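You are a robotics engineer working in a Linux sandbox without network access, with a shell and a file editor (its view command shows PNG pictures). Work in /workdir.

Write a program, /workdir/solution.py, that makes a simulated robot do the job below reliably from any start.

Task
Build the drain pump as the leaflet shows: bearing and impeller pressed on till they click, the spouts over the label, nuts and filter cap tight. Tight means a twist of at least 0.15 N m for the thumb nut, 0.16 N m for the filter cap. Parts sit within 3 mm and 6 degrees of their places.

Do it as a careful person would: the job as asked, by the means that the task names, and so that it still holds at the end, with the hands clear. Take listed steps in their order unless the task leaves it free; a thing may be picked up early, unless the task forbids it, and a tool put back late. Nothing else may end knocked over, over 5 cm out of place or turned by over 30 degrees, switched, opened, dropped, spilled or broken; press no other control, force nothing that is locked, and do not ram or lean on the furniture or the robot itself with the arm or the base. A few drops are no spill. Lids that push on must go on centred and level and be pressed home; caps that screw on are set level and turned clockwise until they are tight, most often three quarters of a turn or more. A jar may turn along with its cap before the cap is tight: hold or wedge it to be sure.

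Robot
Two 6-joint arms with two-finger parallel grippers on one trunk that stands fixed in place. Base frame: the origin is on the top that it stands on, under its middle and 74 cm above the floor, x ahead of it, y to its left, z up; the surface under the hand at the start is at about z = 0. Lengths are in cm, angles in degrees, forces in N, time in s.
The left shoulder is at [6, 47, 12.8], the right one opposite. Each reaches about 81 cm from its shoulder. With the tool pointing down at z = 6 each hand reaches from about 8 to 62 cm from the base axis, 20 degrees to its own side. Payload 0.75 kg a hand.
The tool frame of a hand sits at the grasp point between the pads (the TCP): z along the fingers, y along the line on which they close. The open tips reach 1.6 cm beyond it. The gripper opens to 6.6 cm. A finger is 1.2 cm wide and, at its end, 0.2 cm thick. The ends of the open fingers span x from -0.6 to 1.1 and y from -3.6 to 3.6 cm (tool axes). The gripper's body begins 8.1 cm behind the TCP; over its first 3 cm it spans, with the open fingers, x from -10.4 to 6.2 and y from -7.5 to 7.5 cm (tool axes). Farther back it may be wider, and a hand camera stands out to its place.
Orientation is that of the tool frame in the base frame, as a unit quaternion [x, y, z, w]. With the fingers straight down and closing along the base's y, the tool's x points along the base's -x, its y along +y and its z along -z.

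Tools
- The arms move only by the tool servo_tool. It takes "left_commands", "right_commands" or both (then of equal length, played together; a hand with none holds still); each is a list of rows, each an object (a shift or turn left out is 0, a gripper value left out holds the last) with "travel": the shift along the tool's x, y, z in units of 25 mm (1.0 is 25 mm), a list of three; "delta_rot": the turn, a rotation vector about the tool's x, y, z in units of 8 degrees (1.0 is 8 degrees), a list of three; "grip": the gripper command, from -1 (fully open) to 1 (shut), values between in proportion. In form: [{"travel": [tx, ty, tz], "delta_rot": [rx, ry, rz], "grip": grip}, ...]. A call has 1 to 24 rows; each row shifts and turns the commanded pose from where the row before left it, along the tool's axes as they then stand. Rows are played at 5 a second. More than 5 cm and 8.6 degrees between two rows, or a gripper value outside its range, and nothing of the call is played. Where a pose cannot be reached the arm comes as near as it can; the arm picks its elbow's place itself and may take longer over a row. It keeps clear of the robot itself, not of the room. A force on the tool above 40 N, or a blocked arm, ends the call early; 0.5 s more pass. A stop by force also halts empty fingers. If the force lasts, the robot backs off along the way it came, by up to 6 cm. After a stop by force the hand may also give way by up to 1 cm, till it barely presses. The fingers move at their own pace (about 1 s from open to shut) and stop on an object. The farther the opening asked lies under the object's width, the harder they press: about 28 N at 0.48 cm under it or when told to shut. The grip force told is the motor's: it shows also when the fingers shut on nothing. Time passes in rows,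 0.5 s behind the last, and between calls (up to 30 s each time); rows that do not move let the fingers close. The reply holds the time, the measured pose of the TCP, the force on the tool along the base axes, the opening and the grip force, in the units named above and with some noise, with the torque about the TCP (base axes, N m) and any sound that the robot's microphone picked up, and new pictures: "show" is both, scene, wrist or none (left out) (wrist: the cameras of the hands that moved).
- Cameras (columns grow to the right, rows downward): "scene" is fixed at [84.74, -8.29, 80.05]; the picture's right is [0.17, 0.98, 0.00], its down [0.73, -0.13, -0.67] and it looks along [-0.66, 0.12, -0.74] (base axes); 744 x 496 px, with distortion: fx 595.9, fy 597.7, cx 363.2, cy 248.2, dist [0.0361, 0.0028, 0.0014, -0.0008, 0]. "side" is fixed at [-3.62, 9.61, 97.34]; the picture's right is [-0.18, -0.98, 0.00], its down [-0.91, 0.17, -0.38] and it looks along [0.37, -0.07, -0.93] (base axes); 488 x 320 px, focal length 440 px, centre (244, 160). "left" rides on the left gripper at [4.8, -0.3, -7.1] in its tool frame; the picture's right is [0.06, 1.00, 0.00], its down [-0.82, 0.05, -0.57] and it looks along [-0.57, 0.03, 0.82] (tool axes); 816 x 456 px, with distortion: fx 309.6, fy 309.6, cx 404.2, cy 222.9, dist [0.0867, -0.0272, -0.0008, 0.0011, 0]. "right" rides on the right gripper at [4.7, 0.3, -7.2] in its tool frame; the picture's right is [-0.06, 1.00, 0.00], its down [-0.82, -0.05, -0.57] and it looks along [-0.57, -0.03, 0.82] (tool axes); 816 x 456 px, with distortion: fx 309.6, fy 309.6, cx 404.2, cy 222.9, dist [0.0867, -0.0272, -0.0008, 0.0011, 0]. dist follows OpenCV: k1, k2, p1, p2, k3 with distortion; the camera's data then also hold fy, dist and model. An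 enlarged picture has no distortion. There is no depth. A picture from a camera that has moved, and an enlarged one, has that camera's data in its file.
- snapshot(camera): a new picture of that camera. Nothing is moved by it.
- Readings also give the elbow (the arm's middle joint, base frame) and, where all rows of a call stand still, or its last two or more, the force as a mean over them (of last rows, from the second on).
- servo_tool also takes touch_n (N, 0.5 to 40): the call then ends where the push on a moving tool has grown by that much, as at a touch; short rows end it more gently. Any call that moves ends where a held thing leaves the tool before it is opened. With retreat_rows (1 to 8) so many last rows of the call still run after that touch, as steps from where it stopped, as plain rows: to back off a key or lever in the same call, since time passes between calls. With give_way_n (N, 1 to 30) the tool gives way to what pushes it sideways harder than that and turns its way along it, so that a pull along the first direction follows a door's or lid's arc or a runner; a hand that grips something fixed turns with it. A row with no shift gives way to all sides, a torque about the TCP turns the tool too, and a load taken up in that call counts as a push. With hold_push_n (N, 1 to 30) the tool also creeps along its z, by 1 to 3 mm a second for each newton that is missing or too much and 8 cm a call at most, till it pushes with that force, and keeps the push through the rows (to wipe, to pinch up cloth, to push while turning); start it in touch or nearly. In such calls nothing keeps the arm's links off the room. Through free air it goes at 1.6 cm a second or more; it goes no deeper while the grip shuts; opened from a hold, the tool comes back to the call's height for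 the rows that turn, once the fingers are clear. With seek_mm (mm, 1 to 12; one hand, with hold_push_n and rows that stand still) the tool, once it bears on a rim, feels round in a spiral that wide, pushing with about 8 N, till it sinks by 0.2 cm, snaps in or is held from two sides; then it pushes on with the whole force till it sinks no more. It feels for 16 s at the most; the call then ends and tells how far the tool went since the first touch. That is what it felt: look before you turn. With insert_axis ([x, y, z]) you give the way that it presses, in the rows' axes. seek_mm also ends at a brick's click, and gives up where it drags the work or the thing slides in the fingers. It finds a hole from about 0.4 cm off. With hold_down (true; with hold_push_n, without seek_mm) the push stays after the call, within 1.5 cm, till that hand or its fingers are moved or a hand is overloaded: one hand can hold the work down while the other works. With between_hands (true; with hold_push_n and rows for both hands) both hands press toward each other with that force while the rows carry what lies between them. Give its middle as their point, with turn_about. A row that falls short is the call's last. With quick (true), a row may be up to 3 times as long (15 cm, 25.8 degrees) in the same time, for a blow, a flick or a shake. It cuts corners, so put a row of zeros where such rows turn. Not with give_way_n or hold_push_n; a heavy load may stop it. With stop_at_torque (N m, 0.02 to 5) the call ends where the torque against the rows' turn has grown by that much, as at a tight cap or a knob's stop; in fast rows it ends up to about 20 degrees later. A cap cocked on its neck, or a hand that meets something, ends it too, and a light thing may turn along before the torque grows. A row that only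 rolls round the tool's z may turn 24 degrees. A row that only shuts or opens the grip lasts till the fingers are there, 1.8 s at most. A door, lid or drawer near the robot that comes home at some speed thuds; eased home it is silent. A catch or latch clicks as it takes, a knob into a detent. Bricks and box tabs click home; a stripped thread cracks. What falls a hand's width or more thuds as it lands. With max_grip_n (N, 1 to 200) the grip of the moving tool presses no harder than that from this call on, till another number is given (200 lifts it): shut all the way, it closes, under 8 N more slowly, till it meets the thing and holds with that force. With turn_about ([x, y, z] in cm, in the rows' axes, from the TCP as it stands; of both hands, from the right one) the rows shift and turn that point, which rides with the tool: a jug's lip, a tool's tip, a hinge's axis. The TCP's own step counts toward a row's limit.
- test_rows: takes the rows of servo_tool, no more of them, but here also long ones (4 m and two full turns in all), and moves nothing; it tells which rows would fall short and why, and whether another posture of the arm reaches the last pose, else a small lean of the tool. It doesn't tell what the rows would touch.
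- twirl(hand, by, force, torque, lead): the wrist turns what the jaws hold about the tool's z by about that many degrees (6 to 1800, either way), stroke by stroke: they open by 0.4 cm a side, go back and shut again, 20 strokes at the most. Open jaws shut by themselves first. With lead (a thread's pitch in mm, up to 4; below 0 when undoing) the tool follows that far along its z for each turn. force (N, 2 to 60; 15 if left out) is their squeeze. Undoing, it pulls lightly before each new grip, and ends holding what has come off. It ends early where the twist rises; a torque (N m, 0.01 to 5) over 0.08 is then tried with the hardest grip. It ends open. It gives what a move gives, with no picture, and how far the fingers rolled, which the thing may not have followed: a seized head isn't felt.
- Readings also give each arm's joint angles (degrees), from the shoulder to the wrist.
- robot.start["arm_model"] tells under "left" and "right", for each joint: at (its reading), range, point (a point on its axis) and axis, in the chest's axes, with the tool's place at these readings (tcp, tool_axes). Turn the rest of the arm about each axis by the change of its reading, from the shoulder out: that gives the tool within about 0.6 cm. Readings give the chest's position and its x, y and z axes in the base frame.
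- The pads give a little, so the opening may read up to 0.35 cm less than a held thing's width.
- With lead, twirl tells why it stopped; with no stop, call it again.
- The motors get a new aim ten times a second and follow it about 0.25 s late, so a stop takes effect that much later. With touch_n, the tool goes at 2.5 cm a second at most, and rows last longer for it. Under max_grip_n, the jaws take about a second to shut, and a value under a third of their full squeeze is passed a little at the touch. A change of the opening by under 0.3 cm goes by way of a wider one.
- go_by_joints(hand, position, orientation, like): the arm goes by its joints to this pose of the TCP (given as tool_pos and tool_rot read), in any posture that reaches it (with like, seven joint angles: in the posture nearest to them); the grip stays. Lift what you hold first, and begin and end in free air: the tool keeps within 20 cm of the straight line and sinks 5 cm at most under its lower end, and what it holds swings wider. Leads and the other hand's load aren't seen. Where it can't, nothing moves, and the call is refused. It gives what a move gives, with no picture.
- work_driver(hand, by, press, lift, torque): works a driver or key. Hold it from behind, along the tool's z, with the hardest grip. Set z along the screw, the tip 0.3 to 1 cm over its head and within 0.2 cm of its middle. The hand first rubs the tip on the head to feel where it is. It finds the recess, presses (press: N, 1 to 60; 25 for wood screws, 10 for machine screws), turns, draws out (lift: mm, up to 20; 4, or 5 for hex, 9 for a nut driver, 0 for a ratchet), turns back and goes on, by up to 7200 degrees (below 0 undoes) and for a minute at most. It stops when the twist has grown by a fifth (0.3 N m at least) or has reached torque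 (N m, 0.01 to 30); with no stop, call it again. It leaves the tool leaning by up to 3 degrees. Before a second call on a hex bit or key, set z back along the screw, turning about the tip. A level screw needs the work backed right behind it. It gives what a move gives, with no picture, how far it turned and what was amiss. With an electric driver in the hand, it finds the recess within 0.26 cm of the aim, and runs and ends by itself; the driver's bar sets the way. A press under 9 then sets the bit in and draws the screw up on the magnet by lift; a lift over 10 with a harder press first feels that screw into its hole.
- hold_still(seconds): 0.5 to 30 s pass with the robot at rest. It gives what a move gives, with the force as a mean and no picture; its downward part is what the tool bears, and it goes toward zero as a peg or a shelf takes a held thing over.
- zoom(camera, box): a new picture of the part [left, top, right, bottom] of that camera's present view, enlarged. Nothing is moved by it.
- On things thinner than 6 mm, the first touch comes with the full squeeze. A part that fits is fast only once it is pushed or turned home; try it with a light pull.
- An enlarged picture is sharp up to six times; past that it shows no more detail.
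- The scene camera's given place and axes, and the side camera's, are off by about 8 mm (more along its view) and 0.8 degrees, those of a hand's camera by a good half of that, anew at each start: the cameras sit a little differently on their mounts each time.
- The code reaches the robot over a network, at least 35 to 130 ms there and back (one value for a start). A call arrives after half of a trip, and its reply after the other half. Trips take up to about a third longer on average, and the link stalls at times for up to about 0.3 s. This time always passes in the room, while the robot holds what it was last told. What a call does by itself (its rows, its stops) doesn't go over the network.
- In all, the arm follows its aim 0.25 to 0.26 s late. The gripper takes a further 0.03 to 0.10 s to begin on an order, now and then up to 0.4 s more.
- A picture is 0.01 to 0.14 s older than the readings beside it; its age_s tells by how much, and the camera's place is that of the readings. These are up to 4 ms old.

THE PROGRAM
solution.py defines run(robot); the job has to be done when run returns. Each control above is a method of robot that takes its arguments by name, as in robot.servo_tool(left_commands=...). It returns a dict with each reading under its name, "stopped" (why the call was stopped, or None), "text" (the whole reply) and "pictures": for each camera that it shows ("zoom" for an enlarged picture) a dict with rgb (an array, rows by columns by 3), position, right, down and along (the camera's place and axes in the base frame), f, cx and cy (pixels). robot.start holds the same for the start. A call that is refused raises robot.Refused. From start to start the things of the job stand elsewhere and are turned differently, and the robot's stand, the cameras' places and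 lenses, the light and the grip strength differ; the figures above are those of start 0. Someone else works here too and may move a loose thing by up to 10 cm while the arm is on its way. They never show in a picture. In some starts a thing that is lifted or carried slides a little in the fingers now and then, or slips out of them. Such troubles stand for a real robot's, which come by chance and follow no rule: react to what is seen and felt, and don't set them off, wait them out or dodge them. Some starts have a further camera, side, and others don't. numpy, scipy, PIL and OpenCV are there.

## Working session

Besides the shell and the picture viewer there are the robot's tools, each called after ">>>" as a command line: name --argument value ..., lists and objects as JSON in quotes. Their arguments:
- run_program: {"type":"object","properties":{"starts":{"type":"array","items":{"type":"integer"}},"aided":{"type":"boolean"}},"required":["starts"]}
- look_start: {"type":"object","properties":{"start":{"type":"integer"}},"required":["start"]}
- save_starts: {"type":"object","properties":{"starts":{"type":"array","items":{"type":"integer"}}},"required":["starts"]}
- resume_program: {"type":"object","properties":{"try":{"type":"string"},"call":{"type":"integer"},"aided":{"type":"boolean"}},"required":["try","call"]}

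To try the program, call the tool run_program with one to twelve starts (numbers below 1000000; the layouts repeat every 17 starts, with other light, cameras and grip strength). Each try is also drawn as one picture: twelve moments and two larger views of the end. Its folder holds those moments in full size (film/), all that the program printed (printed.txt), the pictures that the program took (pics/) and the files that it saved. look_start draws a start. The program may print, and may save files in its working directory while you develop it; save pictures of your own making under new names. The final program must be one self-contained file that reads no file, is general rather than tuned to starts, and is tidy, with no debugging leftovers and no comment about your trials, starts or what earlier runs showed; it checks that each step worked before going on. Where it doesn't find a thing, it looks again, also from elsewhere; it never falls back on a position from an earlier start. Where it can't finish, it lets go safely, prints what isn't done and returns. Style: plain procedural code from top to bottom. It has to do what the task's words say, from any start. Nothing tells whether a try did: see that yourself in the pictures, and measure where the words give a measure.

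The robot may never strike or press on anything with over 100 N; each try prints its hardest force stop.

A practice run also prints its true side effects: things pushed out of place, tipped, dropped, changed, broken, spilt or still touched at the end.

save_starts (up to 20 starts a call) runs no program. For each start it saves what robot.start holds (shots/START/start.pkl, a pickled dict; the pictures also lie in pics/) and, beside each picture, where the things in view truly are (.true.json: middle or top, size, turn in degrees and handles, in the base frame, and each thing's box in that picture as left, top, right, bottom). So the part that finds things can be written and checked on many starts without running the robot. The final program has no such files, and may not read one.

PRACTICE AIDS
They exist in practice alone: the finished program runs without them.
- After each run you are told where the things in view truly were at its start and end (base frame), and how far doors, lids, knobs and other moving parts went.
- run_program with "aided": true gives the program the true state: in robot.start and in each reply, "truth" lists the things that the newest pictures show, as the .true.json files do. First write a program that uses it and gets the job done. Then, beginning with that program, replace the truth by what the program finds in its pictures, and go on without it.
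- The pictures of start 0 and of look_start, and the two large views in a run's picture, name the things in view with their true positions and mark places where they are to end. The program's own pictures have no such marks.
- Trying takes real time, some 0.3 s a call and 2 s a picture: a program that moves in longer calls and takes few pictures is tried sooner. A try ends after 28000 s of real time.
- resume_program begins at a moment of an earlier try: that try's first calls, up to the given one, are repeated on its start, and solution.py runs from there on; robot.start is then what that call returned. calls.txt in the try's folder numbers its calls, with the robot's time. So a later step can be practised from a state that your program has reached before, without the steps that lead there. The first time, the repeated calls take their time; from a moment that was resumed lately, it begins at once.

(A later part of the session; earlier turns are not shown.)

```bash
cd /workdir && cat src/g_room.py src/h_find.py src/i_hand.py
```

```text
# ---------------------------------------------------------------- keeping clear of things

TRUNK = np.array([(5.5 * np.cos(a), 5.5 * np.sin(a), z) for a in np.radians(np.arange(-90, 91, 15)) for z in range(0, 46, 2)])
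LEAFLET_FOOT, LEAFLET_FACE = np.array([48.0, 0.0, BOARD_TOP]), unit([-1, 0, 0.73])
HAND_BODY = [box((2, 6.8), (-2, 2), (-10, -5.8)), box((-4, 3.2), (-8, 8), (-10.8, -7.4)),
             box((-11, -3), (-2.8, 2.8), (-14.2, -8.6)), box((-4.6, 4.6), (-4.6, 4.6), (-25, -10))]


def hand_blocks(gap, model=None, hold=None):
    """Convex blocks round the hand and the part that it holds, in the tool frame."""
    blocks = HAND_BODY + [block(finger_corners(gap, side, 0) + finger_corners(gap, side, 6.3)) for side in (-1, 1)]
    blocks.append(box((-2.9, 2.4), (-gap / 2 - 3.2, gap / 2 + 3.2), (-8, -4.5)))
    if model is not None:
        blocks.append(box(*np.c_[model['points'].min(axis=0), model['points'].max(axis=0)], hold))
    return blocks


def obstacles(job, *spared):
    """Points on the trunk and on all resting parts but the spared ones."""
    parts = [part for part in resting_parts(job) if all(part is not other for other in spared)]
    return np.vstack([TRUNK] + [points_of(part) for part in parts])


def clearance(blocks, pose, points):
    """About how far the blocks stay from the points and from the leaflet."""
    local = apply(inverse(pose), points[np.linalg.norm(points - pose[:3, 3], axis=1) < 28])
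    corners = apply(pose, np.vstack([piece['corners'] for piece in blocks]))
    return min(((corners - LEAFLET_FOOT) @ LEAFLET_FACE).min() + 1.0,
               *((local @ piece['planes'][:, :3].T + piece['planes'][:, 3]).max(axis=1).min(initial=9) for piece in blocks))


def lowest(blocks, pose):
    return apply(pose, np.vstack([piece['corners'] for piece in blocks]))[:, 2].min()


def strain(arm, pose, blocks, points, floor=BOARD_TOP):
    """How awkward a pose of the tool is; infinite where it can't be taken."""
    if not reaches(arm, pose) or lowest(blocks, pose) < floor - 0.25:
        return np.inf
    room, joints = clearance(blocks, pose, points), solve_joints(arm, pose)
    if room < 0.05:
        return np.inf
    return (1 / min(room + 0.3, 2.0) + (joints[5] / 150) ** 2 + (joints[3] / 70) ** 2 + (max(45 - joints[2], 0) / 15) ** 2
            + (max(30 - joints[4], 0) / 15) ** 2)


def within_reach(arm, pose):
    """The pose drawn toward the middle of the arm's range until the arm reaches it."""
    outward = (pose[:3, 3] - arm['shoulder']) * (1, 1, 0)
    for distance in np.arange(0, 16, 0.5) * np.sign(38 - np.linalg.norm(outward)):
        if reaches(arm, shift(*unit(outward) * distance) @ pose):
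            return shift(*unit(outward) * distance) @ pose
    return pose


def travel(arm, goal, **options):
    """Goes up, across and down to a pose, as high as the things on the way call for."""
    start, points = tool_pose(arm), obstacles(arm['job'])
    gap = max(reading(arm, 'finger_gap'), options.get('gap', 0))
    blocks = hand_blocks(gap, arm['held'] and arm['held']['model'], arm['hold'])
    for height in np.arange(5, 27, 1.0):
        up, over = (within_reach(arm, shift(z=max(height - pose[2, 3], 0)) @ pose) for pose in (start, goal))
        crossing = [chain(arm, joints)[0] for joints in path_through(arm, [over], 1.5, solve_joints(arm, up))]
        wanted = min(1.2, *(clearance(blocks, pose, TRUNK) - 0.3 for pose in (up, over)))
        if all(lowest(blocks, pose) > BOARD_TOP + 2.2 and clearance(blocks, pose, points) > wanted for pose in crossing):
            break
    stops = [pose for pose, end in ((up, start), (over, goal)) if np.linalg.norm(pose[:3, 3] - end[:3, 3]) > 0.3]
    return move(arm, *stops, within_reach(arm, goal), rest=1, **options)


def park(arm):
    """Takes the hand to its own side, clear of the work and of the other hand."""
    if abs(tool_pose(arm)[1, 3]) < 38 or tool_pose(arm)[2, 3] < 15:
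        travel(arm, shift(32, np.copysign(44, arm['shoulder'][1]), 22) @ DOWN, pace=4.5)


def make_way(arm):
    for other in arm['job']['arms']:
        if other is not arm:
            park(other)


# ---------------------------------------------------------------- finding the parts

KIT = ('motor', 'housing', 'cap', 'ring', 'filter', 'impeller', 'bearing', 'collar', 'rotor', 'nut', 'nut', 'nut')
SURE = {'motor': 0.45, 'housing': 0.5, 'filter': 0.48, 'impeller': 0.48, 'nut': 0.62}


def stances(kind, place, tipped):
    """The poses in which a part may rest at a place: standing, or else leaning off the board's edge or fallen over."""
    spins = [turn('z', spin) for spin in range(0, SYMMETRY[kind] or 1, 6 if SYMMETRY[kind] == 360 else 15)]
    if not tipped:
        return [shift(*place, BOARD_TOP + 0.7 * (kind == 'ring')) @ spin for spin in spins]
    if SYMMETRY[kind] == 360:
        return [shift(*place, 0.7) @ turn('y', -9) @ spin for spin in spins]
    turns = [turn('z', way) @ turn('y', angle) for angle, step in ((20, 45), (40, 30), (62, 24), (90, 20), (180, 360))
             for way in range(0, 360, step)]
    poses = [lean @ spin @ shift(*-middle_of(MODELS[kind])) for lean in turns for spin in spins[::3]]
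    return [shift(*place, 0.5 - apply(pose, MODELS[kind]['points'])[:, 2].min()) @ pose for pose in poses]


def girth(part):
    return np.hypot(*part['model']['points'][:, :2].T).mean()


def plausible(part, fit, view):
    """Whether a fit lies on the board, has the part's colour and isn't where another part is."""
    middle = fit['pose'] @ shift(*middle_of(part['model']))
    bottom = apply(fit['pose'], part['model']['points'])[:, 2].min()
    return (7 < middle[0, 3] < 52 and abs(bottom - BOARD_TOP) < 2.2 and has_colour(part['kind'], fit['pose'], view)
            and all(distance(middle, pose_of(other)) > 0.9 * (girth(part) + girth(other)) for other in resting_parts(part['job'])))


def recognise(job, views, slack, doubt, tipped=False):
    """Looks for the missing parts within slack (cm) of the places that the (view, place) pairs show."""
    for kind in dict.fromkeys(KIT):
        parts = [part for part in job['parts'] if part['kind'] == kind and part['mark'] is None and part['seat'] is None]
        if not parts or tipped and kind == 'collar':
            continue
        fits, covariance = [], spread(5, 0.5, 10, 10) if tipped else spread(5, 0.3, 2, 5)
        for view, place in views:
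            found = matches(parts[0]['model'], stances(kind, place, tipped), covariance, view, slack, (), 3 + 3 * tipped, 0.08)
            fits += [(fit, view) for fit in found if fit['score'] > SURE.get(kind, 0.55) - 0.1 and fit['count'] > 100]
            if sum(fit['score'] > 0.65 and plausible(parts[0], fit, view) for fit, view in fits) > 9 * (kind == 'nut'):
                break
        for fit, view in sorted(fits, key=lambda entry: -entry[0]['score']):
            if parts and plausible(parts[0], fit, view):
                trace('found ' + kind, view, [(parts[0]['model'], fit['pose'])], fit)  # DEV
                move_mark(parts[0], fit['pose'], doubt)
                parts.pop(0)['checked'] = False


def patch_of_board(place, half, heights=(0, 7)):
    return np.array([(place[0] + x, place[1] + y, z) for x in (-half, 0, half) for y in (-half, 0, half) for z in heights])


def scan_scene(job):
    """Looks for the missing parts in enlarged pictures of the fixed camera."""
    places = [(x, y) for y in (0, -20, 20, -40, 40) for x in (38, 18)]
    views = [(make_view(zoom_on(job, 'scene', job['scene'], patch_of_board(place, 10), 2)), place) for place in places]
    recognise(job, views, 12, 1.0)


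def share_seen(arm, tool, points):
    """The share of the points that the hand's camera has in plain view from a pose of the tool."""
    lens = hand_lens(arm, tool)
    eye, middle = lens['pose'][:3, 3], shift(*points.mean(axis=0))
    screens = [(finger_screen(reading(arm, 'finger_gap') if arm['held'] else 6.6), tool)]
    screens += [(arm['held']['model'], tool @ arm['hold'])] if arm['held'] else []
    screens += [(part['model'], pose_of(part)) for part in resting_parts(arm['job'])
                if SYMMETRY[part['kind']] >= 180 and 2.5 < distance(pose_of(part), middle) < 14]
    seen = in_view(lens, points, 8) & (unit(eye - points)[:, 2] > 0.55)
    for screen, place in screens:
        seen &= ~hides(screen, apply(inverse(place), eye), apply(inverse(place), points))
    return seen.mean()


def visit(job, points, arm=None):
    """Takes a hand to a new vantage from which its camera shows the points; gives that arm."""
    middle = points.mean(axis=0)
    arm = arm or min(job['arms'], key=lambda arm: np.linalg.norm(middle - arm['shoulder']) + 12 * bool(arm['held'])
                     + 0.2 * np.linalg.norm(middle - tool_pose(arm)[:3, 3]))
    make_way(arm)
    blocks, others, start = hand_blocks(6.6, arm['held'] and arm['held']['model'], arm['hold']), obstacles(job), tool_pose(arm)
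    poses = [shift(*middle[:2], 17 + 0.3 * middle[2]) @ turn('z', way) @ shift(x=-back) @ DOWN
             for way in range(0, 360, 20) for back in (12, 7)]
    costs = [strain(arm, pose, blocks, others) + distance(pose, start) / 80 + 2 * (distance(pose, start) < 5) for pose in poses]
    best = min(np.argsort(costs)[:12], key=lambda k: costs[k] - 4 * share_seen(arm, poses[k], points))
    travel(arm, poses[best], **{} if arm['held'] else {'gap': 6.6})
    return arm


def check_finds(job):
    """Looks closely at each newly found part, and forgets those that prove to be something else."""
    for part in job['parts']:
        if located(part) and not part['checked'] and part['kind'] != 'collar':
            arm = visit(job, points_of(part))
            for other in resting_parts(job):
                if other['seat'] is None and (other is part or share_seen(arm, tool_pose(arm), points_of(other)) > 0.85):
                    other['checked'] |= look(arm, other, SURE.get(other['kind'], 0.55))
            part['checked'] = part['checked'] or look(arm, part, SURE.get(part['kind'], 0.55))
            if not part['checked']:
                lose(part, pose_of(part)[:3, 3])


def find(job, wanted):
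    """Searches the board for those of the wanted parts that are missing; tells whether all are located."""
    if not all(map(located, wanted)):
        scan_scene(job)
    check_finds(job)
    places = [np.array([x, y]) for x in (13, 23, 33, 43) for y in range(-45, 46, 10)]
    while places and not all(map(located, wanted)):
        hint = next(part['hint'] for part in wanted if not located(part))
        places.sort(key=lambda place: np.linalg.norm(place - hint))
        arm = visit(job, patch_of_board(places[0], 5, [2]))
        shown = [k == 0 or share_seen(arm, tool_pose(arm), patch_of_board(place, 5, [2])) > 0.85 for k, place in enumerate(places)]
        views = [(close_up(arm, patch_of_board(place, 5), 1.5), place) for place, show in zip(places, shown) if show]
        for view, place in views: trace('cell %d %d' % tuple(place), view, [])  # DEV
        places = [place for place, show in zip(places, shown) if not show]
        for tipped in (False, True):
            recognise(job, views, 6.5, 0.4, tipped)
            for part in job['parts']:
                if located(part) and not part['checked']:
                    part['checked'] = look(arm, part, SURE.get(part['kind'], 0.55))
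                    if not part['checked'] and not tipped and part['kind'] != 'collar':
                        lose(part, pose_of(part)[:3, 3])
        check_finds(job)
    return all(map(located, wanted))


# ---------------------------------------------------------------- picking parts up and putting them down

ANY_TURN = range(0, 360, 15)


def make_grip(height, depth, width, opening, turns=ANY_TURN):
    """The fingers meet a part at a height on its axis, where it is so wide, and reach past that by depth."""
    return {'height': height, 'depth': depth, 'width': width, 'opening': opening, 'turns': turns}


GRIPS = {'motor': make_grip(5.1, 0.35, 5.4, 6.6, range(30, 360, 60)),
         'rotor': make_grip(5.6, 0.4, 0.6, 2.5),
         'bearing': make_grip(0.8, 0.3, 2.75, 4.2),
         'impeller': make_grip(1.0, 0.4, 1.55, 3.2, range(45, 360, 90)),
         'ring': make_grip(0.25, 0.3, 6.2, 6.6),
         'housing': make_grip(6.5, 0.5, 5.0, 6.6, [side + extra for side in (90, 270) for extra in range(-30, 31, 15)]),
         'nut': make_grip(1.0, 0.35, 2.18, 3.8),
         'filter': make_grip(4.5, 0.4, 0.48, 2.5, (0, 180)),
         'cap': make_grip(1.8, 0.5, 5.8, 6.6)}
SIDE_GRIPS = {'rotor': make_grip(2.6, 0.6, 1.9, 3.6), 'filter': make_grip(2.7, 0.8, 3.8, 5.6, range(0, 360, 10))}


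def grasp_pose(grip, spin, lean):
    """The tool's pose in the part's frame."""
    return shift(z=grip['height']) @ turn('z', spin) @ DOWN @ turn('y', lean) @ shift(-TIP[0], 0, grip['depth'] - TIP[2])


def grasps(part, leans, grip):
    """The ways to take a part as (strain, arm, grip, pose of the tool on the part), the easiest first."""
    job, options = part['job'], []
    points, blocks = obstacles(job, part), hand_blocks(grip['opening'])
    floor = min(BOARD_TOP, points_of(part)[:, 2].min() + 0.1)
    for lean in leans:
        for spin in grip['turns']:
            grasp = grasp_pose(grip, spin, lean)
            pose = pose_of(part) @ grasp
            if tilt(pose) > 125 and abs(pose[2, 1]) < 0.35:
                extra = (lean / 30) ** 2 + ((180 - tilt(pose)) / 30) ** 2 + 4 * abs(pose[2, 1])
                options += [(strain(arm, pose, blocks, points, floor) + extra, arm, grip, grasp) for arm in job['arms']
                            if reaches(arm, shift(z=2.5) @ pose) and strain(arm, pose @ shift(z=-2.5), blocks, points) < np.inf]
    return sorted((option for option in options if option[0] < np.inf), key=lambda option: option[0])


def height_over(arm, pose):
    return tool_pose(arm)[2, 3] - pose[2, 3]


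def thread_in(arm, point, mouth, goal):
    """Lines a point of the tool up with a narrow place, the mouth, and goes through it toward the goal (both tool poses)."""
    move(arm, shift(z=0.6) @ mouth, pace=1.2, rest=1)
    settle(arm, shift(z=0.6) @ mouth)
    target = apply(mouth, point)
    trim(arm, point, target, 0.07)
    tell(arm, 'trimmed %s' % target)  # DEV
    path = [lowered(arm, joints_of(arm), point, target[2] + rise) for rise in (0.2, -0.1, -0.3)]
    drive(arm, path + path_through(arm, [goal], 0.5, path[-1]), rest=1)


def descend(arm, goal):
    """Goes straight to a pose and corrects what the joints' friction leaves over, unless something is in the way."""
    move(arm, goal, pace=1.0, rest=1)
    if height_over(arm, goal) < 0.6:
        settle(arm, goal, 0.2, 2)


def holds(arm, width):
    return max(width - 0.45, 0.15) < reading(arm, 'finger_gap') < width + 0.25


def still_holds(arm):
    """Whether the part is still in the fingers; one that isn't counts as lost."""
    if arm['held'] and reading(arm, 'finger_gap') < 0.15:
        lose(arm['held'], tool_pose(arm)[:3, 3])
        arm['held'] = None
    return bool(arm['held'])


def back_off(arm, length):
    move(arm, within_reach(arm, tool_pose(arm) @ shift(z=-length)), pace=1.2, rest=1)


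def pick_up(part, arm, grip, grasp):
    """Takes a part and lifts it; tells whether it is in the fingers."""
    make_way(arm)
    planned = pose_of(part) @ grasp
    travel(arm, planned @ shift(z=-4.5), gap=grip['opening'])
    if not look(arm, part) and not look_afresh(arm, part, [2.0]):
        return False
    goal = pose_of(part) @ grasp
    if distance(goal, planned) > 1.5 or np.linalg.norm(step_between(planned, goal)[3:]) > 0.2:
        return False
    if grip['opening'] - grip['width'] < 1:
        top = min(part['model']['points'][:, 2].max() - grip['height'], 1.0) + grip['depth']
        thread_in(arm, TIP, goal @ shift(z=-top), goal)
    else:
        move(arm, goal @ shift(z=-2), pace=1.5)
        descend(arm, goal)
    tell(arm, 'down %s' % apply(goal, TIP)); truth(arm['job'], part['kind'])  # DEV
    set_gap(arm, 0)
    tell(arm, 'shut')  # DEV
    if not holds(arm, grip['width']):
        set_gap(arm, grip['opening'])
        back_off(arm, 4)
        look_afresh(arm, part)
        return False
    arm['held'], arm['hold'] = part, inverse(tool_pose(arm)) @ pose_of(part)
    arm['hold'][1, 3] -= apply(arm['hold'], (0, 0, grip['height']))[1]
    move(arm, within_reach(arm, shift(z=3) @ tool_pose(arm)), pace=1.5, rest=1)
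    return still_holds(arm)


def let_go(arm, length=3.5):
    set_gap(arm, reading(arm, 'finger_gap') + 0.9)
    arm['held'] = None
    back_off(arm, length)


def set_down_pose(arm, part, hold, spots):
    """The tool's pose that best stands a held part on one of the spots, or lays it there if it is upside down."""
    points, blocks = obstacles(arm['job'], part), hand_blocks(GRIPS[part['kind']]['opening'])
    upright = hold[2, 2] < 0.5
    for angle in (0, 12, -12, 22, -22) if upright else (80, -80):
        for spot in spots:
            poses = []
            for spin in [0] if part['kind'] == 'motor' else range(0, 360, 20):
                pose = spot @ turn('z', spin) @ inverse(hold) @ turn('y', angle)
                poses.append(shift(z=BOARD_TOP - apply(pose @ hold, part['model']['points'])[:, 2].min()) @ pose)
            costs = [strain(arm, pose, blocks, points) + strain(arm, shift(z=3) @ pose, blocks, points) for pose in poses]
            if min(costs) < np.inf:
                return poses[int(np.argmin(costs))]
    return None


def set_down(arm, spots):
    """Puts the held part down on one of the spots."""
    part = arm['held']
    look_at_held(arm)
    goal = set_down_pose(arm, part, arm['hold'], spots)
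    if goal is None:
        goal = tool_pose(arm)
    travel(arm, shift(z=2.5) @ goal)
    if not still_holds(arm):
        return
    look_at_held(arm)
    bottom = apply(goal @ arm['hold'], part['model']['points'])[:, 2].min()
    goal = shift(z=BOARD_TOP - bottom - 0.1) @ goal
    move(arm, goal, pace=0.8, rest=1)
    if height_over(arm, goal) > 0.3:
        move(arm, goal, rest=1)
    tell(arm, 'set down')  # DEV
    pose = tool_pose(arm) @ arm['hold']
    move_mark(part, swung(shift(z=BOARD_TOP - pose[2, 3]) @ pose, pose[:3, 2], UP) if tilt(pose) < 45 else pose, 0.5)
    let_go(arm, 4.5)
    look_afresh(arm, part, (0.5, 2.0))


def free_spots(part, site):
    """Places on the board where a part is clear of the others and of the pump's site, the best first."""
    job, radius = part['job'], np.hypot(*part['model']['points'][:, :2].T).max()
    points, options = np.vstack([obstacles(job, part), job['rack']]), []
    for spot in (shift(x, y, BOARD_TOP) for x in np.arange(22.5, 41, 2.5) for y in np.arange(-37.5, 38, 2.5)):
        room = min(np.linalg.norm(points[:, :2] - spot[:2, 3], axis=1).min(), distance(spot, site) - 11) - radius
        reach = min(np.linalg.norm(spot[:2, 3] - arm['shoulder'][:2]) for arm in job['arms'])
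        if room > 1.5 and reach < 52:
            options.append((8 / min(room, 7) + distance(spot, pose_of(part)) / 25, spot))
    return [spot for _, spot in sorted(options, key=lambda option: option[0])]


def relocate(part, spots):
    """Takes a part in whatever way there is and stands it on one of the spots."""
    fallen = tilt(pose_of(part)) > 45
    grip = SIDE_GRIPS.get(part['kind'], GRIPS[part['kind']]) if fallen else GRIPS[part['kind']]
    leans = (0, -10, 10) if SYMMETRY[part['kind']] == 360 else range(-150, 151, 10)
    options = grasps(part, leans, grip) or grasps(part, leans, SIDE_GRIPS.get(part['kind'], grip))
    for _, arm, grip, grasp in options[:16]:
        if set_down_pose(arm, part, inverse(grasp), spots[:3] + spots[3:60:6]) is not None:
            log('RELOCATE', part['kind'], arm['name'], _, 'lean', 180 - tilt(grasp), 'tool tilt', 180 - tilt(pose_of(part) @ grasp))  # DEV
            if pick_up(part, arm, grip, grasp):
                set_down(arm, spots[:3] + spots[3:60:6])
            return
    raise RuntimeError(f"there is no way to take the {part['kind']}")
```

```bash
cd /workdir && cat src/j_fit.py src/k_main.py src/trace.py
```

```text
# ---------------------------------------------------------------- fitting parts to the pump

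# The height of each part over the motor's foot where it first meets the pump, and where it comes to rest.
HEIGHTS = {'rotor': (4.59, 0.6), 'bearing': (6.8, 4.25), 'impeller': (6.8, 5.5), 'ring': (5.4, 4.59),
           'housing': (6.2, 4.56), 'nut': (9.3, 8.62), 'filter': (12.15, 8.05), 'cap': (12.15, 11.8)}
CLICKING = ('bearing', 'impeller')


def fitting_turn(arm, kind, site, hold):
    """The strain and the turn about the site's axis with which the arm best fits a part that it holds so."""
    entry, seat = HEIGHTS[kind]
    place = pose_of(arm['job']['motor']) @ site
    points, blocks = obstacles(arm['job']), hand_blocks(min(GRIPS[kind]['width'] + 0.8, 6.6))
    options = []
    for spin in [0] if kind == 'housing' else ANY_TURN:
        low, high = (place @ shift(z=height) @ turn('z', spin) @ inverse(hold) for height in (seat + 0.35, entry + 1.2))
        options.append((strain(arm, low, blocks, points) if reaches(arm, high) else np.inf, spin))
    return min(options)


def press_home(arm, seat, clicks):
    """Pushes down toward a pose of the tool, ever harder while the click that is due isn't heard, and eases off."""
    for beyond in (0.6, 0.6, 0.6) if clicks else (0.5,):
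        depth = max(height_over(arm, seat), 0) + beyond
        move(arm, shift(z=-depth) @ tool_pose(arm), pace=0.6, rest=1, pressing=True)
        tell(arm, 'pressed %.2f' % height_over(arm, seat))  # DEV
        if 'snap' in arm['job']['heard'] or reading(arm, 'force')[2] > 24 or height_over(arm, seat) < -0.35:
            break
    drive(arm, [joints_of(arm)])


def insert(arm, site):
    """Lowers the held part onto its site and presses it home; tells whether it went in."""
    job, kind = arm['job'], arm['held']['kind']
    motor, (entry, seat) = job['motor'], HEIGHTS[kind]
    for _ in range(4):
        if not find(job, [motor]):
            return False
        cost, spin = fitting_turn(arm, kind, site, arm['hold'])
        if cost == np.inf:
            return False
        make_way(arm)
        travel(arm, pose_of(motor) @ site @ shift(z=entry + 2) @ turn('z', spin) @ inverse(arm['hold']))
        if not still_holds(arm):
            return False
        look_at_held(arm)
        before = pose_of(motor)
        if not look_afresh(arm, motor) or distance(pose_of(motor), before) > 1:
            continue
        mouth = pose_of(motor) @ site @ shift(z=entry) @ turn('z', spin) @ inverse(arm['hold'])
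        thread_in(arm, arm['hold'][:3, 3], mouth, shift(z=-min(entry - seat + 0.3, 1.1)) @ mouth)
        tell(arm, 'entered %.2f' % height_over(arm, mouth)); truth(job, kind, 'motor')  # DEV
        if kind != 'cap' and height_over(arm, mouth) > -0.45 and still_holds(arm):
            servo(arm, [{}] * 3, seek_mm=4, hold_push_n=5)
            arm['lag'] = np.zeros(6)
            tell(arm, 'sought %.2f' % height_over(arm, mouth))  # DEV
        if not still_holds(arm):
            return False
        if kind == 'cap' or height_over(arm, mouth) < -0.45:
            press_home(arm, shift(z=seat - entry) @ mouth, kind in CLICKING)
            return True
        move(arm, shift(z=1.5) @ mouth, pace=1, rest=1)
    return False


def tamp(arm, part):
    """Presses a part on the shaft home with the fingertips."""
    top = pose_of(part) @ shift(z=part['model']['points'][:, 2].max())
    goal = shift(*top[:3, 3] - apply(tool_pose(arm), TIP)) @ tool_pose(arm)
    set_gap(arm, GRIPS[part['kind']]['width'] - 1.3)
    thread_in(arm, TIP, shift(z=0.6) @ goal, goal)
    press_home(arm, goal, True)
    back_off(arm, 3.5)


def misfit(arm, part):
    """How a part sits on the pump, as its pose in its seat's frame; None if it can't be seen there."""
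    job = arm['job']
    for attempt in range(2):
        if attempt:
            if not find(job, [job['motor']]):
                raise RuntimeError('the pump is nowhere to be seen')
            visit(job, points_of(part), arm)
        if look_afresh(arm, job['motor']) and (pose := look_at_fitted(arm, part, part['seat'])) is not None:
            return pose
    return None


def sits_right(kind, pose):
    return (np.hypot(*pose[:2, 3]) < 0.28 and pose[2, 3] < 0.28 and tilt(pose) < (3 if kind in ('ring', 'housing', 'cap') else 6)
            and (kind != 'housing' or abs(heading(pose[:3, 0])) < 4))


def leave_fitted(arm, site):
    """Lets go of the part on its seat and checks it; tells whether it sits there."""
    job, part = arm['job'], arm['held']
    kind, seat = part['kind'], site @ shift(z=HEIGHTS[part['kind']][1])
    felt = inverse(pose_of(job['motor']) @ seat) @ tool_pose(arm) @ arm['hold']
    let_go(arm)
    part['seat'] = seat
    pose = misfit(arm, part)
    for _ in range(2):
        if kind in CLICKING and located(part) and (job['heard'].count('snap') <= job['heard'].count('pop')):
            tamp(arm, part)
            pose = misfit(arm, part)
    log('MISFIT', kind, 'felt', felt[:3, 3], 'seen', None if pose is None else (pose[:3, 3], round(tilt(pose), 1))); truth(job, kind, 'motor')  # DEV
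    if pose is None and felt[2, 3] > 0.35:
        lose(part, tool_pose(arm)[:3, 3])
    elif pose is not None and not sits_right(kind, pose):
        move_mark(part, pose_of(part) @ pose, 0.3)
    return part['seat'] is not None


def plan_fit(job, kind, sites):
    """The easiest way to take a part of this kind straight to one of the sites, as (part, arm, grip, grasp, site)."""
    options = []
    for part in resting_parts(job):
        if part['kind'] == kind and part['seat'] is None and tilt(pose_of(part)) < 5 and pose_of(part)[2, 3] < BOARD_TOP + 2:
            options += [(cost + fitting_turn(arm, kind, site, inverse(grasp))[0], part, arm, grip, grasp, site)
                        for cost, arm, grip, grasp in grasps(part, [0], GRIPS[kind])[:12 if kind == 'housing' else 3]
                        for site in sites]
    best = min(options, key=lambda option: option[0], default=[np.inf])
    return best[1:] if best[0] < np.inf else None


def fit_part(job, kind, sites):
    """Puts a part of this kind on one of the sites of the pump; gives the part and the site."""
    motor = job['motor']
    for _ in range(9):
        part = max((part for part in job['parts'] if part['kind'] == kind and part['seat'] is None), key=located)
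        if not find(job, [motor, part]) and not find(job, [motor, part]):
            raise RuntimeError(f"the {kind if located(motor) else 'motor'} is nowhere to be seen")
        plan = plan_fit(job, kind, sites)
        if plan is None:
            relocate(part, free_spots(part, pose_of(motor)))
            continue
        part, arm, grip, grasp, site = plan
        log('FIT', kind, arm['name'])  # DEV
        if pick_up(part, arm, grip, grasp):
            job['heard'] = []
            if insert(arm, site):
                if leave_fitted(arm, site):
                    return part, site
            elif still_holds(arm):
                set_down(arm, free_spots(part, tool_pose(arm)))
    raise RuntimeError(f"the {kind} won't go on")


# ---------------------------------------------------------------- screwing the nuts and the cap down

# The fingertips' height over the motor's foot, a stroke's angle, the opening between strokes, the push (N) that keeps
# the pump from turning along, and the part's height when it is tight.
THREADS = {'nut': {'tips': 8.95, 'stroke': 92, 'opening': 2.8, 'push': 6, 'tight': 8.02},
           'cap': {'tips': 12.4, 'stroke': 230, 'opening': 6.6, 'push': 4, 'tight': 10.9}}
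TIGHT_TWIST = 0.2


def rolls(angle, step=23.5, gap=None):
    count = int(np.ceil(abs(angle) / step)) or 1
    rows = [{'delta_rot': [0, 0, angle / count / 8]} for _ in range(count)]
    return rows if gap is None else [rows[0] | {'grip': grip_for(gap)}] + rows[1:]


def screwing_pose(job, kind, site):
    """The arm that best turns a nut or the cap, and its tool's pose in the motor's frame in the middle of a stroke."""
    thread, options = THREADS[kind], []
    for arm in job['arms']:
        for spin in (90, 270) if kind == 'nut' else ANY_TURN:
            middle = site @ shift(z=thread['tips'] + TIP[2]) @ turn('z', spin) @ DOWN
            ends = [pose_of(job['motor']) @ middle @ shift(z=-2.5) @ turn('z', share * thread['stroke']) for share in (-0.5, 0, 0.5)]
            cost = sum(strain(arm, pose, HAND_BODY, TRUNK) for pose in ends) + distance(tool_pose(arm), ends[0]) / 10
            options.append((cost, arm, middle))
    cost, arm, middle = min(options, key=lambda option: option[0])
    if cost == np.inf:
        raise RuntimeError(f'no hand can turn the {kind}')
    return arm, middle


def turn_back(arm, pose, gap):
    """Opens the fingers round the nut or cap and brings the tool back to a pose."""
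    set_gap(arm, gap)
    servo(arm, rolls(heading((inverse(tool_pose(arm)) @ pose @ turn('z', 130))[:3, 0]) - 130))
    arm['lag'] = np.zeros(6)
    settle(arm, shift(*(tool_pose(arm) - pose)[:2, 3]) @ pose, 0.25, 2)
    tell(arm, 'back %s' % apply(pose, TIP))  # DEV


def tighten(arm, push, idle):
    """Turns on in short steps while pressing the pump down; tells whether the twist rose over the idle one to tight."""
    set_gap(arm, 0)
    twists = [0.0]
    while len(twists) < 5 and max(twists) < TIGHT_TWIST + 0.06:
        servo(arm, [{}] * (3 if len(twists) == 1 else 0) + rolls(7, 3.5), hold_push_n=push)
        twists.append(reading(arm, 'wrist_torque')[2] - idle)
        tell(arm, 'tighten %.2f' % twists[-1])  # DEV
    return max(twists) > TIGHT_TWIST


def screw_down(arm, kind, middle):
    """Turns a nut or the cap clockwise, stroke by stroke about a pose of the tool; tells whether it came tight."""
    thread, wide = THREADS[kind], min(THREADS[kind]['opening'] + 1, 6.6)
    start = middle @ turn('z', -thread['stroke'] / 2)
    travel(arm, shift(z=2.5) @ middle, gap=wide)
    thread_in(arm, (0, 0, TIP[2]), shift(z=1.3 if kind == 'nut' else 2.2) @ middle, middle)
    tell(arm, 'straddle %s' % apply(middle, TIP))  # DEV
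    set_gap(arm, 0)
    if not holds(arm, GRIPS[kind]['width']):
        return False
    servo(arm, rolls(45, 9), hold_push_n=3)
    tell(arm, 'first')  # DEV
    turn_back(arm, start, thread['opening'])
    idle, rows = [], rolls(thread['stroke'], gap=0)
    stroke = rolls(-thread['stroke'], gap=thread['opening']) + rows
    for _ in range(16 if kind == 'nut' else 8):
        reply = servo(arm, rows, stop_at_torque=0.1)
        tell(arm, 'spin'); watch_truth(arm, kind, 'motor')  # DEV
        if not holds(arm, GRIPS[kind]['width']) and not reply['stopped']:
            return False
        if reply['stopped']:
            turn_back(arm, middle, thread['opening'])
            if tighten(arm, thread['push'], np.median(idle) if idle else 0.12):
                return True
            turn_back(arm, start, thread['opening'])
            rows = rolls(thread['stroke'], gap=0)
        else:
            idle.append(reading(arm, 'wrist_torque')[2])
            rows = stroke * (24 // len(stroke))
    return False


def fasten(job, part, site):
    """Screws a nut or the cap that rests on its thread down until it is tight and seen to be home."""
    kind = part['kind']
    part['seat'] = site @ shift(z=THREADS[kind]['tight'])
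    for _ in range(3):
        arm, middle = screwing_pose(job, kind, site)
        make_way(arm)
        tight = screw_down(arm, kind, pose_of(job['motor']) @ middle)
        let_go(arm, 4)
        pose = misfit(arm, part)
        log('FASTENED', kind, tight, None if pose is None else (pose[:3, 3], round(tilt(pose), 1))); truth(job, kind, 'motor')  # DEV
        if tight and (pose is None or sits_right(kind, pose)):
            return
    raise RuntimeError(f"the {kind} won't come tight")


# ---------------------------------------------------------------- the job

def start_job(robot):
    job = {'robot': robot, 'readings': dict(robot.start), 'marks': [], 'sightings': [], 'heard': [],
           'scene': make_lens(robot.start['pictures']['scene']), 'rack': np.zeros((0, 3))}
    job['parts'] = [{'job': job, 'kind': kind, 'model': MODELS[kind], 'mark': None, 'seat': None, 'checked': False,
                     'hint': np.array([12.0, 0.0])} for kind in KIT]
    job['motor'], job['arms'] = job['parts'][0], [make_arm(job, name) for name in ('left', 'right')]
    adjust(job)
    return job


def survey(job):
    """Finds the parts, and calibrates the arms on their own fingers and on the parts."""
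    scan_scene(job)
    for arm in job['arms']:
        move(arm, shift(36, np.copysign(40, arm['shoulder'][1]), 19) @ turn('y', 20) @ DOWN, pace=4.5, rest=1)
        calibrate_fingers(arm)
    find(job, [part for part in job['parts'] if part['kind'] != 'collar'])
    for part in resting_parts(job):
        if part['kind'] == 'ring':
            job['rack'] = apply(pose_of(part), 1.4 * part['model']['points'])


def workable(job, pose, spare):
    """Whether both arms reach over the motor and its posts at a pose, with so much height to spare."""
    places = [(pose, 20.0)] + [(pose @ post, 14.0) for post in POSTS]
    return tilt(pose) < 2 and all(place[0, 3] > 19 and reaches(arm, shift(*place[:2, 3], height + spare) @ DOWN)
                                  for arm in job['arms'] for place, height in places)


def in_the_way(job, site):
    """The parts that are too near the motor's foot plate at a site."""
    plate = MODELS['motor']['solids'][0]['planes']
    plate = plate[np.abs(plate[:, 2]) < 0.5]
    return [part for part in resting_parts(job) if part is not job['motor'] and part['seat'] is None
            and (apply(inverse(site), points_of(part)) @ plate[:, :3].T + plate[:, 3]).max(axis=1).min()
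            < (0.9 if part['kind'] == 'collar' else 2.0)]


def place_motor(job):
    """Stands the motor level where both arms reach it, after clearing that site."""
    motor = job['motor']
    sites = [shift(x, y, BOARD_TOP) @ turn('z', spin) for x in (23, 24.5, 26) for y in (-1.5, 0, 1.5) for spin in ANY_TURN]
    sites = [site for site in sites if workable(job, site, 2.0)]
    for _ in range(14):
        if not find(job, [motor]):
            raise RuntimeError('the motor is nowhere to be seen')
        if workable(job, pose_of(motor), 0.0):
            return
        ways = grasps(motor, (0, -10, 10), GRIPS['motor'])[:6]
        costs = [sum(9 if part['kind'] in ('collar', 'ring') else 1 for part in in_the_way(job, site))
                 + distance(site, shift(23.5)) / 5 + np.linalg.norm(step_between(pose_of(motor), site)[3:]) / 8
                 + 20 * all(strain(arm, site @ grasp, HAND_BODY, TRUNK) == np.inf for _, arm, _, grasp in ways) for site in sites]
        site = sites[int(np.argmin(costs))]
        blockers = [part for part in in_the_way(job, site) if part['kind'] != 'collar']
        log('SITE', site[:2, 3], heading(site[:3, 0]), len(sites), [part['kind'] for part in blockers])  # DEV
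        if blockers:
            relocate(blockers[0], free_spots(blockers[0], site))
        else:
            relocate(motor, [site])


def withdraw(job):
    """Puts down what the hands still hold and takes them clear."""
    for arm in sorted(job['arms'], key=lambda arm: not arm['held']):
        if still_holds(arm):
            set_down(arm, free_spots(arm['held'], shift()))
        park(arm)


def run(robot):
    job = start_job(robot)
    steps = ['motor', 'rotor', 'bearing', 'impeller', 'ring', 'housing', 'nut', 'nut', 'nut', 'filter', 'cap']
    posts = list(POSTS)
    try:
        survey(job)
        while steps:
            checkpoint(job, steps[0], steps, posts)  # DEV
            if steps[0] == 'motor':
                place_motor(job)
            else:
                part, site = fit_part(job, steps[0], posts if steps[0] == 'nut' else [shift()])
                posts = [post for post in posts if post is not site]
                if steps[0] == 'housing':
                    job['motor']['model'] = HOUSED_MOTOR
                    job['parts'] = [other for other in job['parts'] if other['seat'] is None]
                if steps[0] in THREADS:
                    fasten(job, part, site)
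            steps.pop(0)
    except (RuntimeError, robot.Refused) as trouble:
        print(f"Stopped because {trouble}. Not done: {', '.join(steps)}.")
    withdraw(job)
    finish(job, steps)  # DEV
# ---- dev only
import pickle, os, time as _time
np.set_printoptions(precision=2, suppress=True, linewidth=220)
_T = {'n': 0, 'job': None, 'calls': 0, 't0': _time.time()}
_NAMES = {'pump motor': 'motor', 'magnet rotor': 'rotor', 'brass bearing': 'bearing', 'impeller': 'impeller', 'seal ring': 'ring', 'pump housing': 'housing', 'thumb nut': 'nut', 'fluff filter': 'filter', 'filter cap': 'cap'}
_DEG = np.array([1, 1, 1, 57.3, 57.3, 57.3])
def truth_pose(t):
    n = _NAMES[t['name']]
    return shift(t['centre'][0], t['centre'][1], max(t['foot_top_z'][0], 0.5)) @ turn('z', t['yaw']) @ shift(y={'motor': -1.1, 'housing': 0.1}.get(n, 0))
def log(*a):
    with open('log.txt', 'a') as f: print('[%d %.0fs]' % (_T['calls'], _T['job']['readings'].get('time_s', 0) if _T['job'] else 0), *[('%.2f' % x if isinstance(x, float) else x) for x in a], file=f)
def trace(name, view, items, fit=None, expected=None):
    _T['n'] += 1
    text = '%03d %s' % (_T['n'], name)
    if fit: text += ' s=%.2f n=%d' % (fit['score'], fit['count'])
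    log(' #' + text, *((fit['pose'][:3, 3], 'tilt %.1f' % tilt(fit['pose'])) if fit else ()), *(('d', step_between(expected, fit['pose']) * _DEG) if expected is not None else ()))
    os.makedirs('tr', exist_ok=True)
    pts = []
    for k, (m, p) in enumerate(items):
        pts.append(project(view, apply(p, visible_edges(m, p, view, view['screens'])[0])))
    ok, jpg = cv2.imencode('.jpg', view['image'].astype('uint8'), [cv2.IMWRITE_JPEG_QUALITY, 96, cv2.IMWRITE_JPEG_SAMPLING_FACTOR, cv2.IMWRITE_JPEG_SAMPLING_FACTOR_444])
    with open('trace.pkl', 'ab') as f:
        pickle.dump({'n': _T['n'], 'text': text, 'name': name, 'jpg': jpg, 'pts': pts, 'poses': [p for m, p in items], 'expected': expected, 'fit': fit,
                     'gap': _T.get('gap'), 'view': {k: v for k, v in view.items() if k not in ('image', 'fields', 'screens', 'arm', 'colours')}}, f)
_call0, _hand_view0 = call, hand_view
def hand_view(arm, picture):
    _T['gap'] = reading(arm, 'finger_gap')
    return _hand_view0(arm, picture)
def call(job, tool, **a):
    _T['job'] = job; _T['calls'] += 1
    r = _call0(job, tool, **a)
    extra = [l for l in r['text'].split('\n') if not l.startswith(('left_', 'right_', 'time_s', 'chest', 'left joints', 'right joints', 'stops so far')) and 'times; it has' not in l and l != r['stopped']]
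    if extra or r['stopped']: log('   !', tool, r['stopped'], extra)
    return r
def tell(arm, text=''):
    p = tool_pose(arm); h = p @ arm['hold'] if arm['held'] else p @ shift(*TIP) @ DOWN
    log('  ', text, arm['name'], h[:3, 3], 'axis', h[:2, 2] * 57.3, 'gap', reading(arm, 'finger_gap'), 'gf', reading(arm, 'gripper_force'), 'F', reading(arm, 'force'), 'T', reading(arm, 'wrist_torque'), 'q', joints_of(arm).round(1))
def truth(job, *kinds):
    for t in job['readings'].get('truth', []):
        if _NAMES.get(t['name']) in kinds: log('   TRUTH', t['name'], t['centre'], t['yaw'], t['tilt'], t['foot_top_z'])
def checkpoint(job, name, *extra):
    robot = job.pop('robot'); job['readings'].pop('pictures', 0); job['extra'] = extra
    with open('ck_%s_%d.pkl' % (name, _T['calls']), 'wb') as f: pickle.dump((job, _T['calls'], _T['n']), f)
    job['robot'] = robot
    log('CHECKPOINT', name, 'real %.0f cpu %.0f' % (_time.time() - _T['t0'], _time.process_time()))
def watch(job, name, place, *kinds):
    for cam in ('scene',):
        pic = job['scene'] if 'scene' in job else job.setdefault('scene', {k: v for k, v in make_view(job['robot'].start['pictures'][cam]).items() if k != 'image'})
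        x, y = project(pic, np.asarray(place)); x = np.clip(x, 63, pic['size'][0] - 63); y = np.clip(y, 43, pic['size'][1] - 43)
        trace(name, make_view(call(job, 'zoom', camera=cam, box=[int(x - 62), int(y - 42), int(x + 62), int(y + 42)])['pictures']['zoom']), [])
    truth(job, *kinds)
def restore(robot, path):
    job, _T['calls'], _T['n'] = pickle.load(open(path, 'rb'))
    job['robot'] = robot; _T['job'] = job
    return job
def watch_truth(arm, *kinds):
    if 'truth' in arm['job']['readings']:
        call(arm['job'], 'snapshot', camera=arm['name']); p = tool_pose(arm)[:3, 3]
        log('   TRUTH', *[(t['name'][-5:], t['centre'], t['yaw']) for t in arm['job']['readings']['truth'] if _NAMES.get(t['name']) in kinds and np.linalg.norm(t['centre'] - p) < 10])
def finish(job, steps):
    log('FINISH', steps, 'real %.0f cpu %.0f' % (_time.time() - _T['t0'], _time.process_time()))
_lose0, _visit0 = lose, visit
def lose(part, place): log('LOSE', part['kind'], place); _lose0(part, place)
def visit(job, points, arm=None):
    arm = _visit0(job, points, arm); log('VISIT', arm['name'], points.mean(axis=0), tool_pose(arm)[:3, 3]); return arm
cv2.setNumThreads(1)
```

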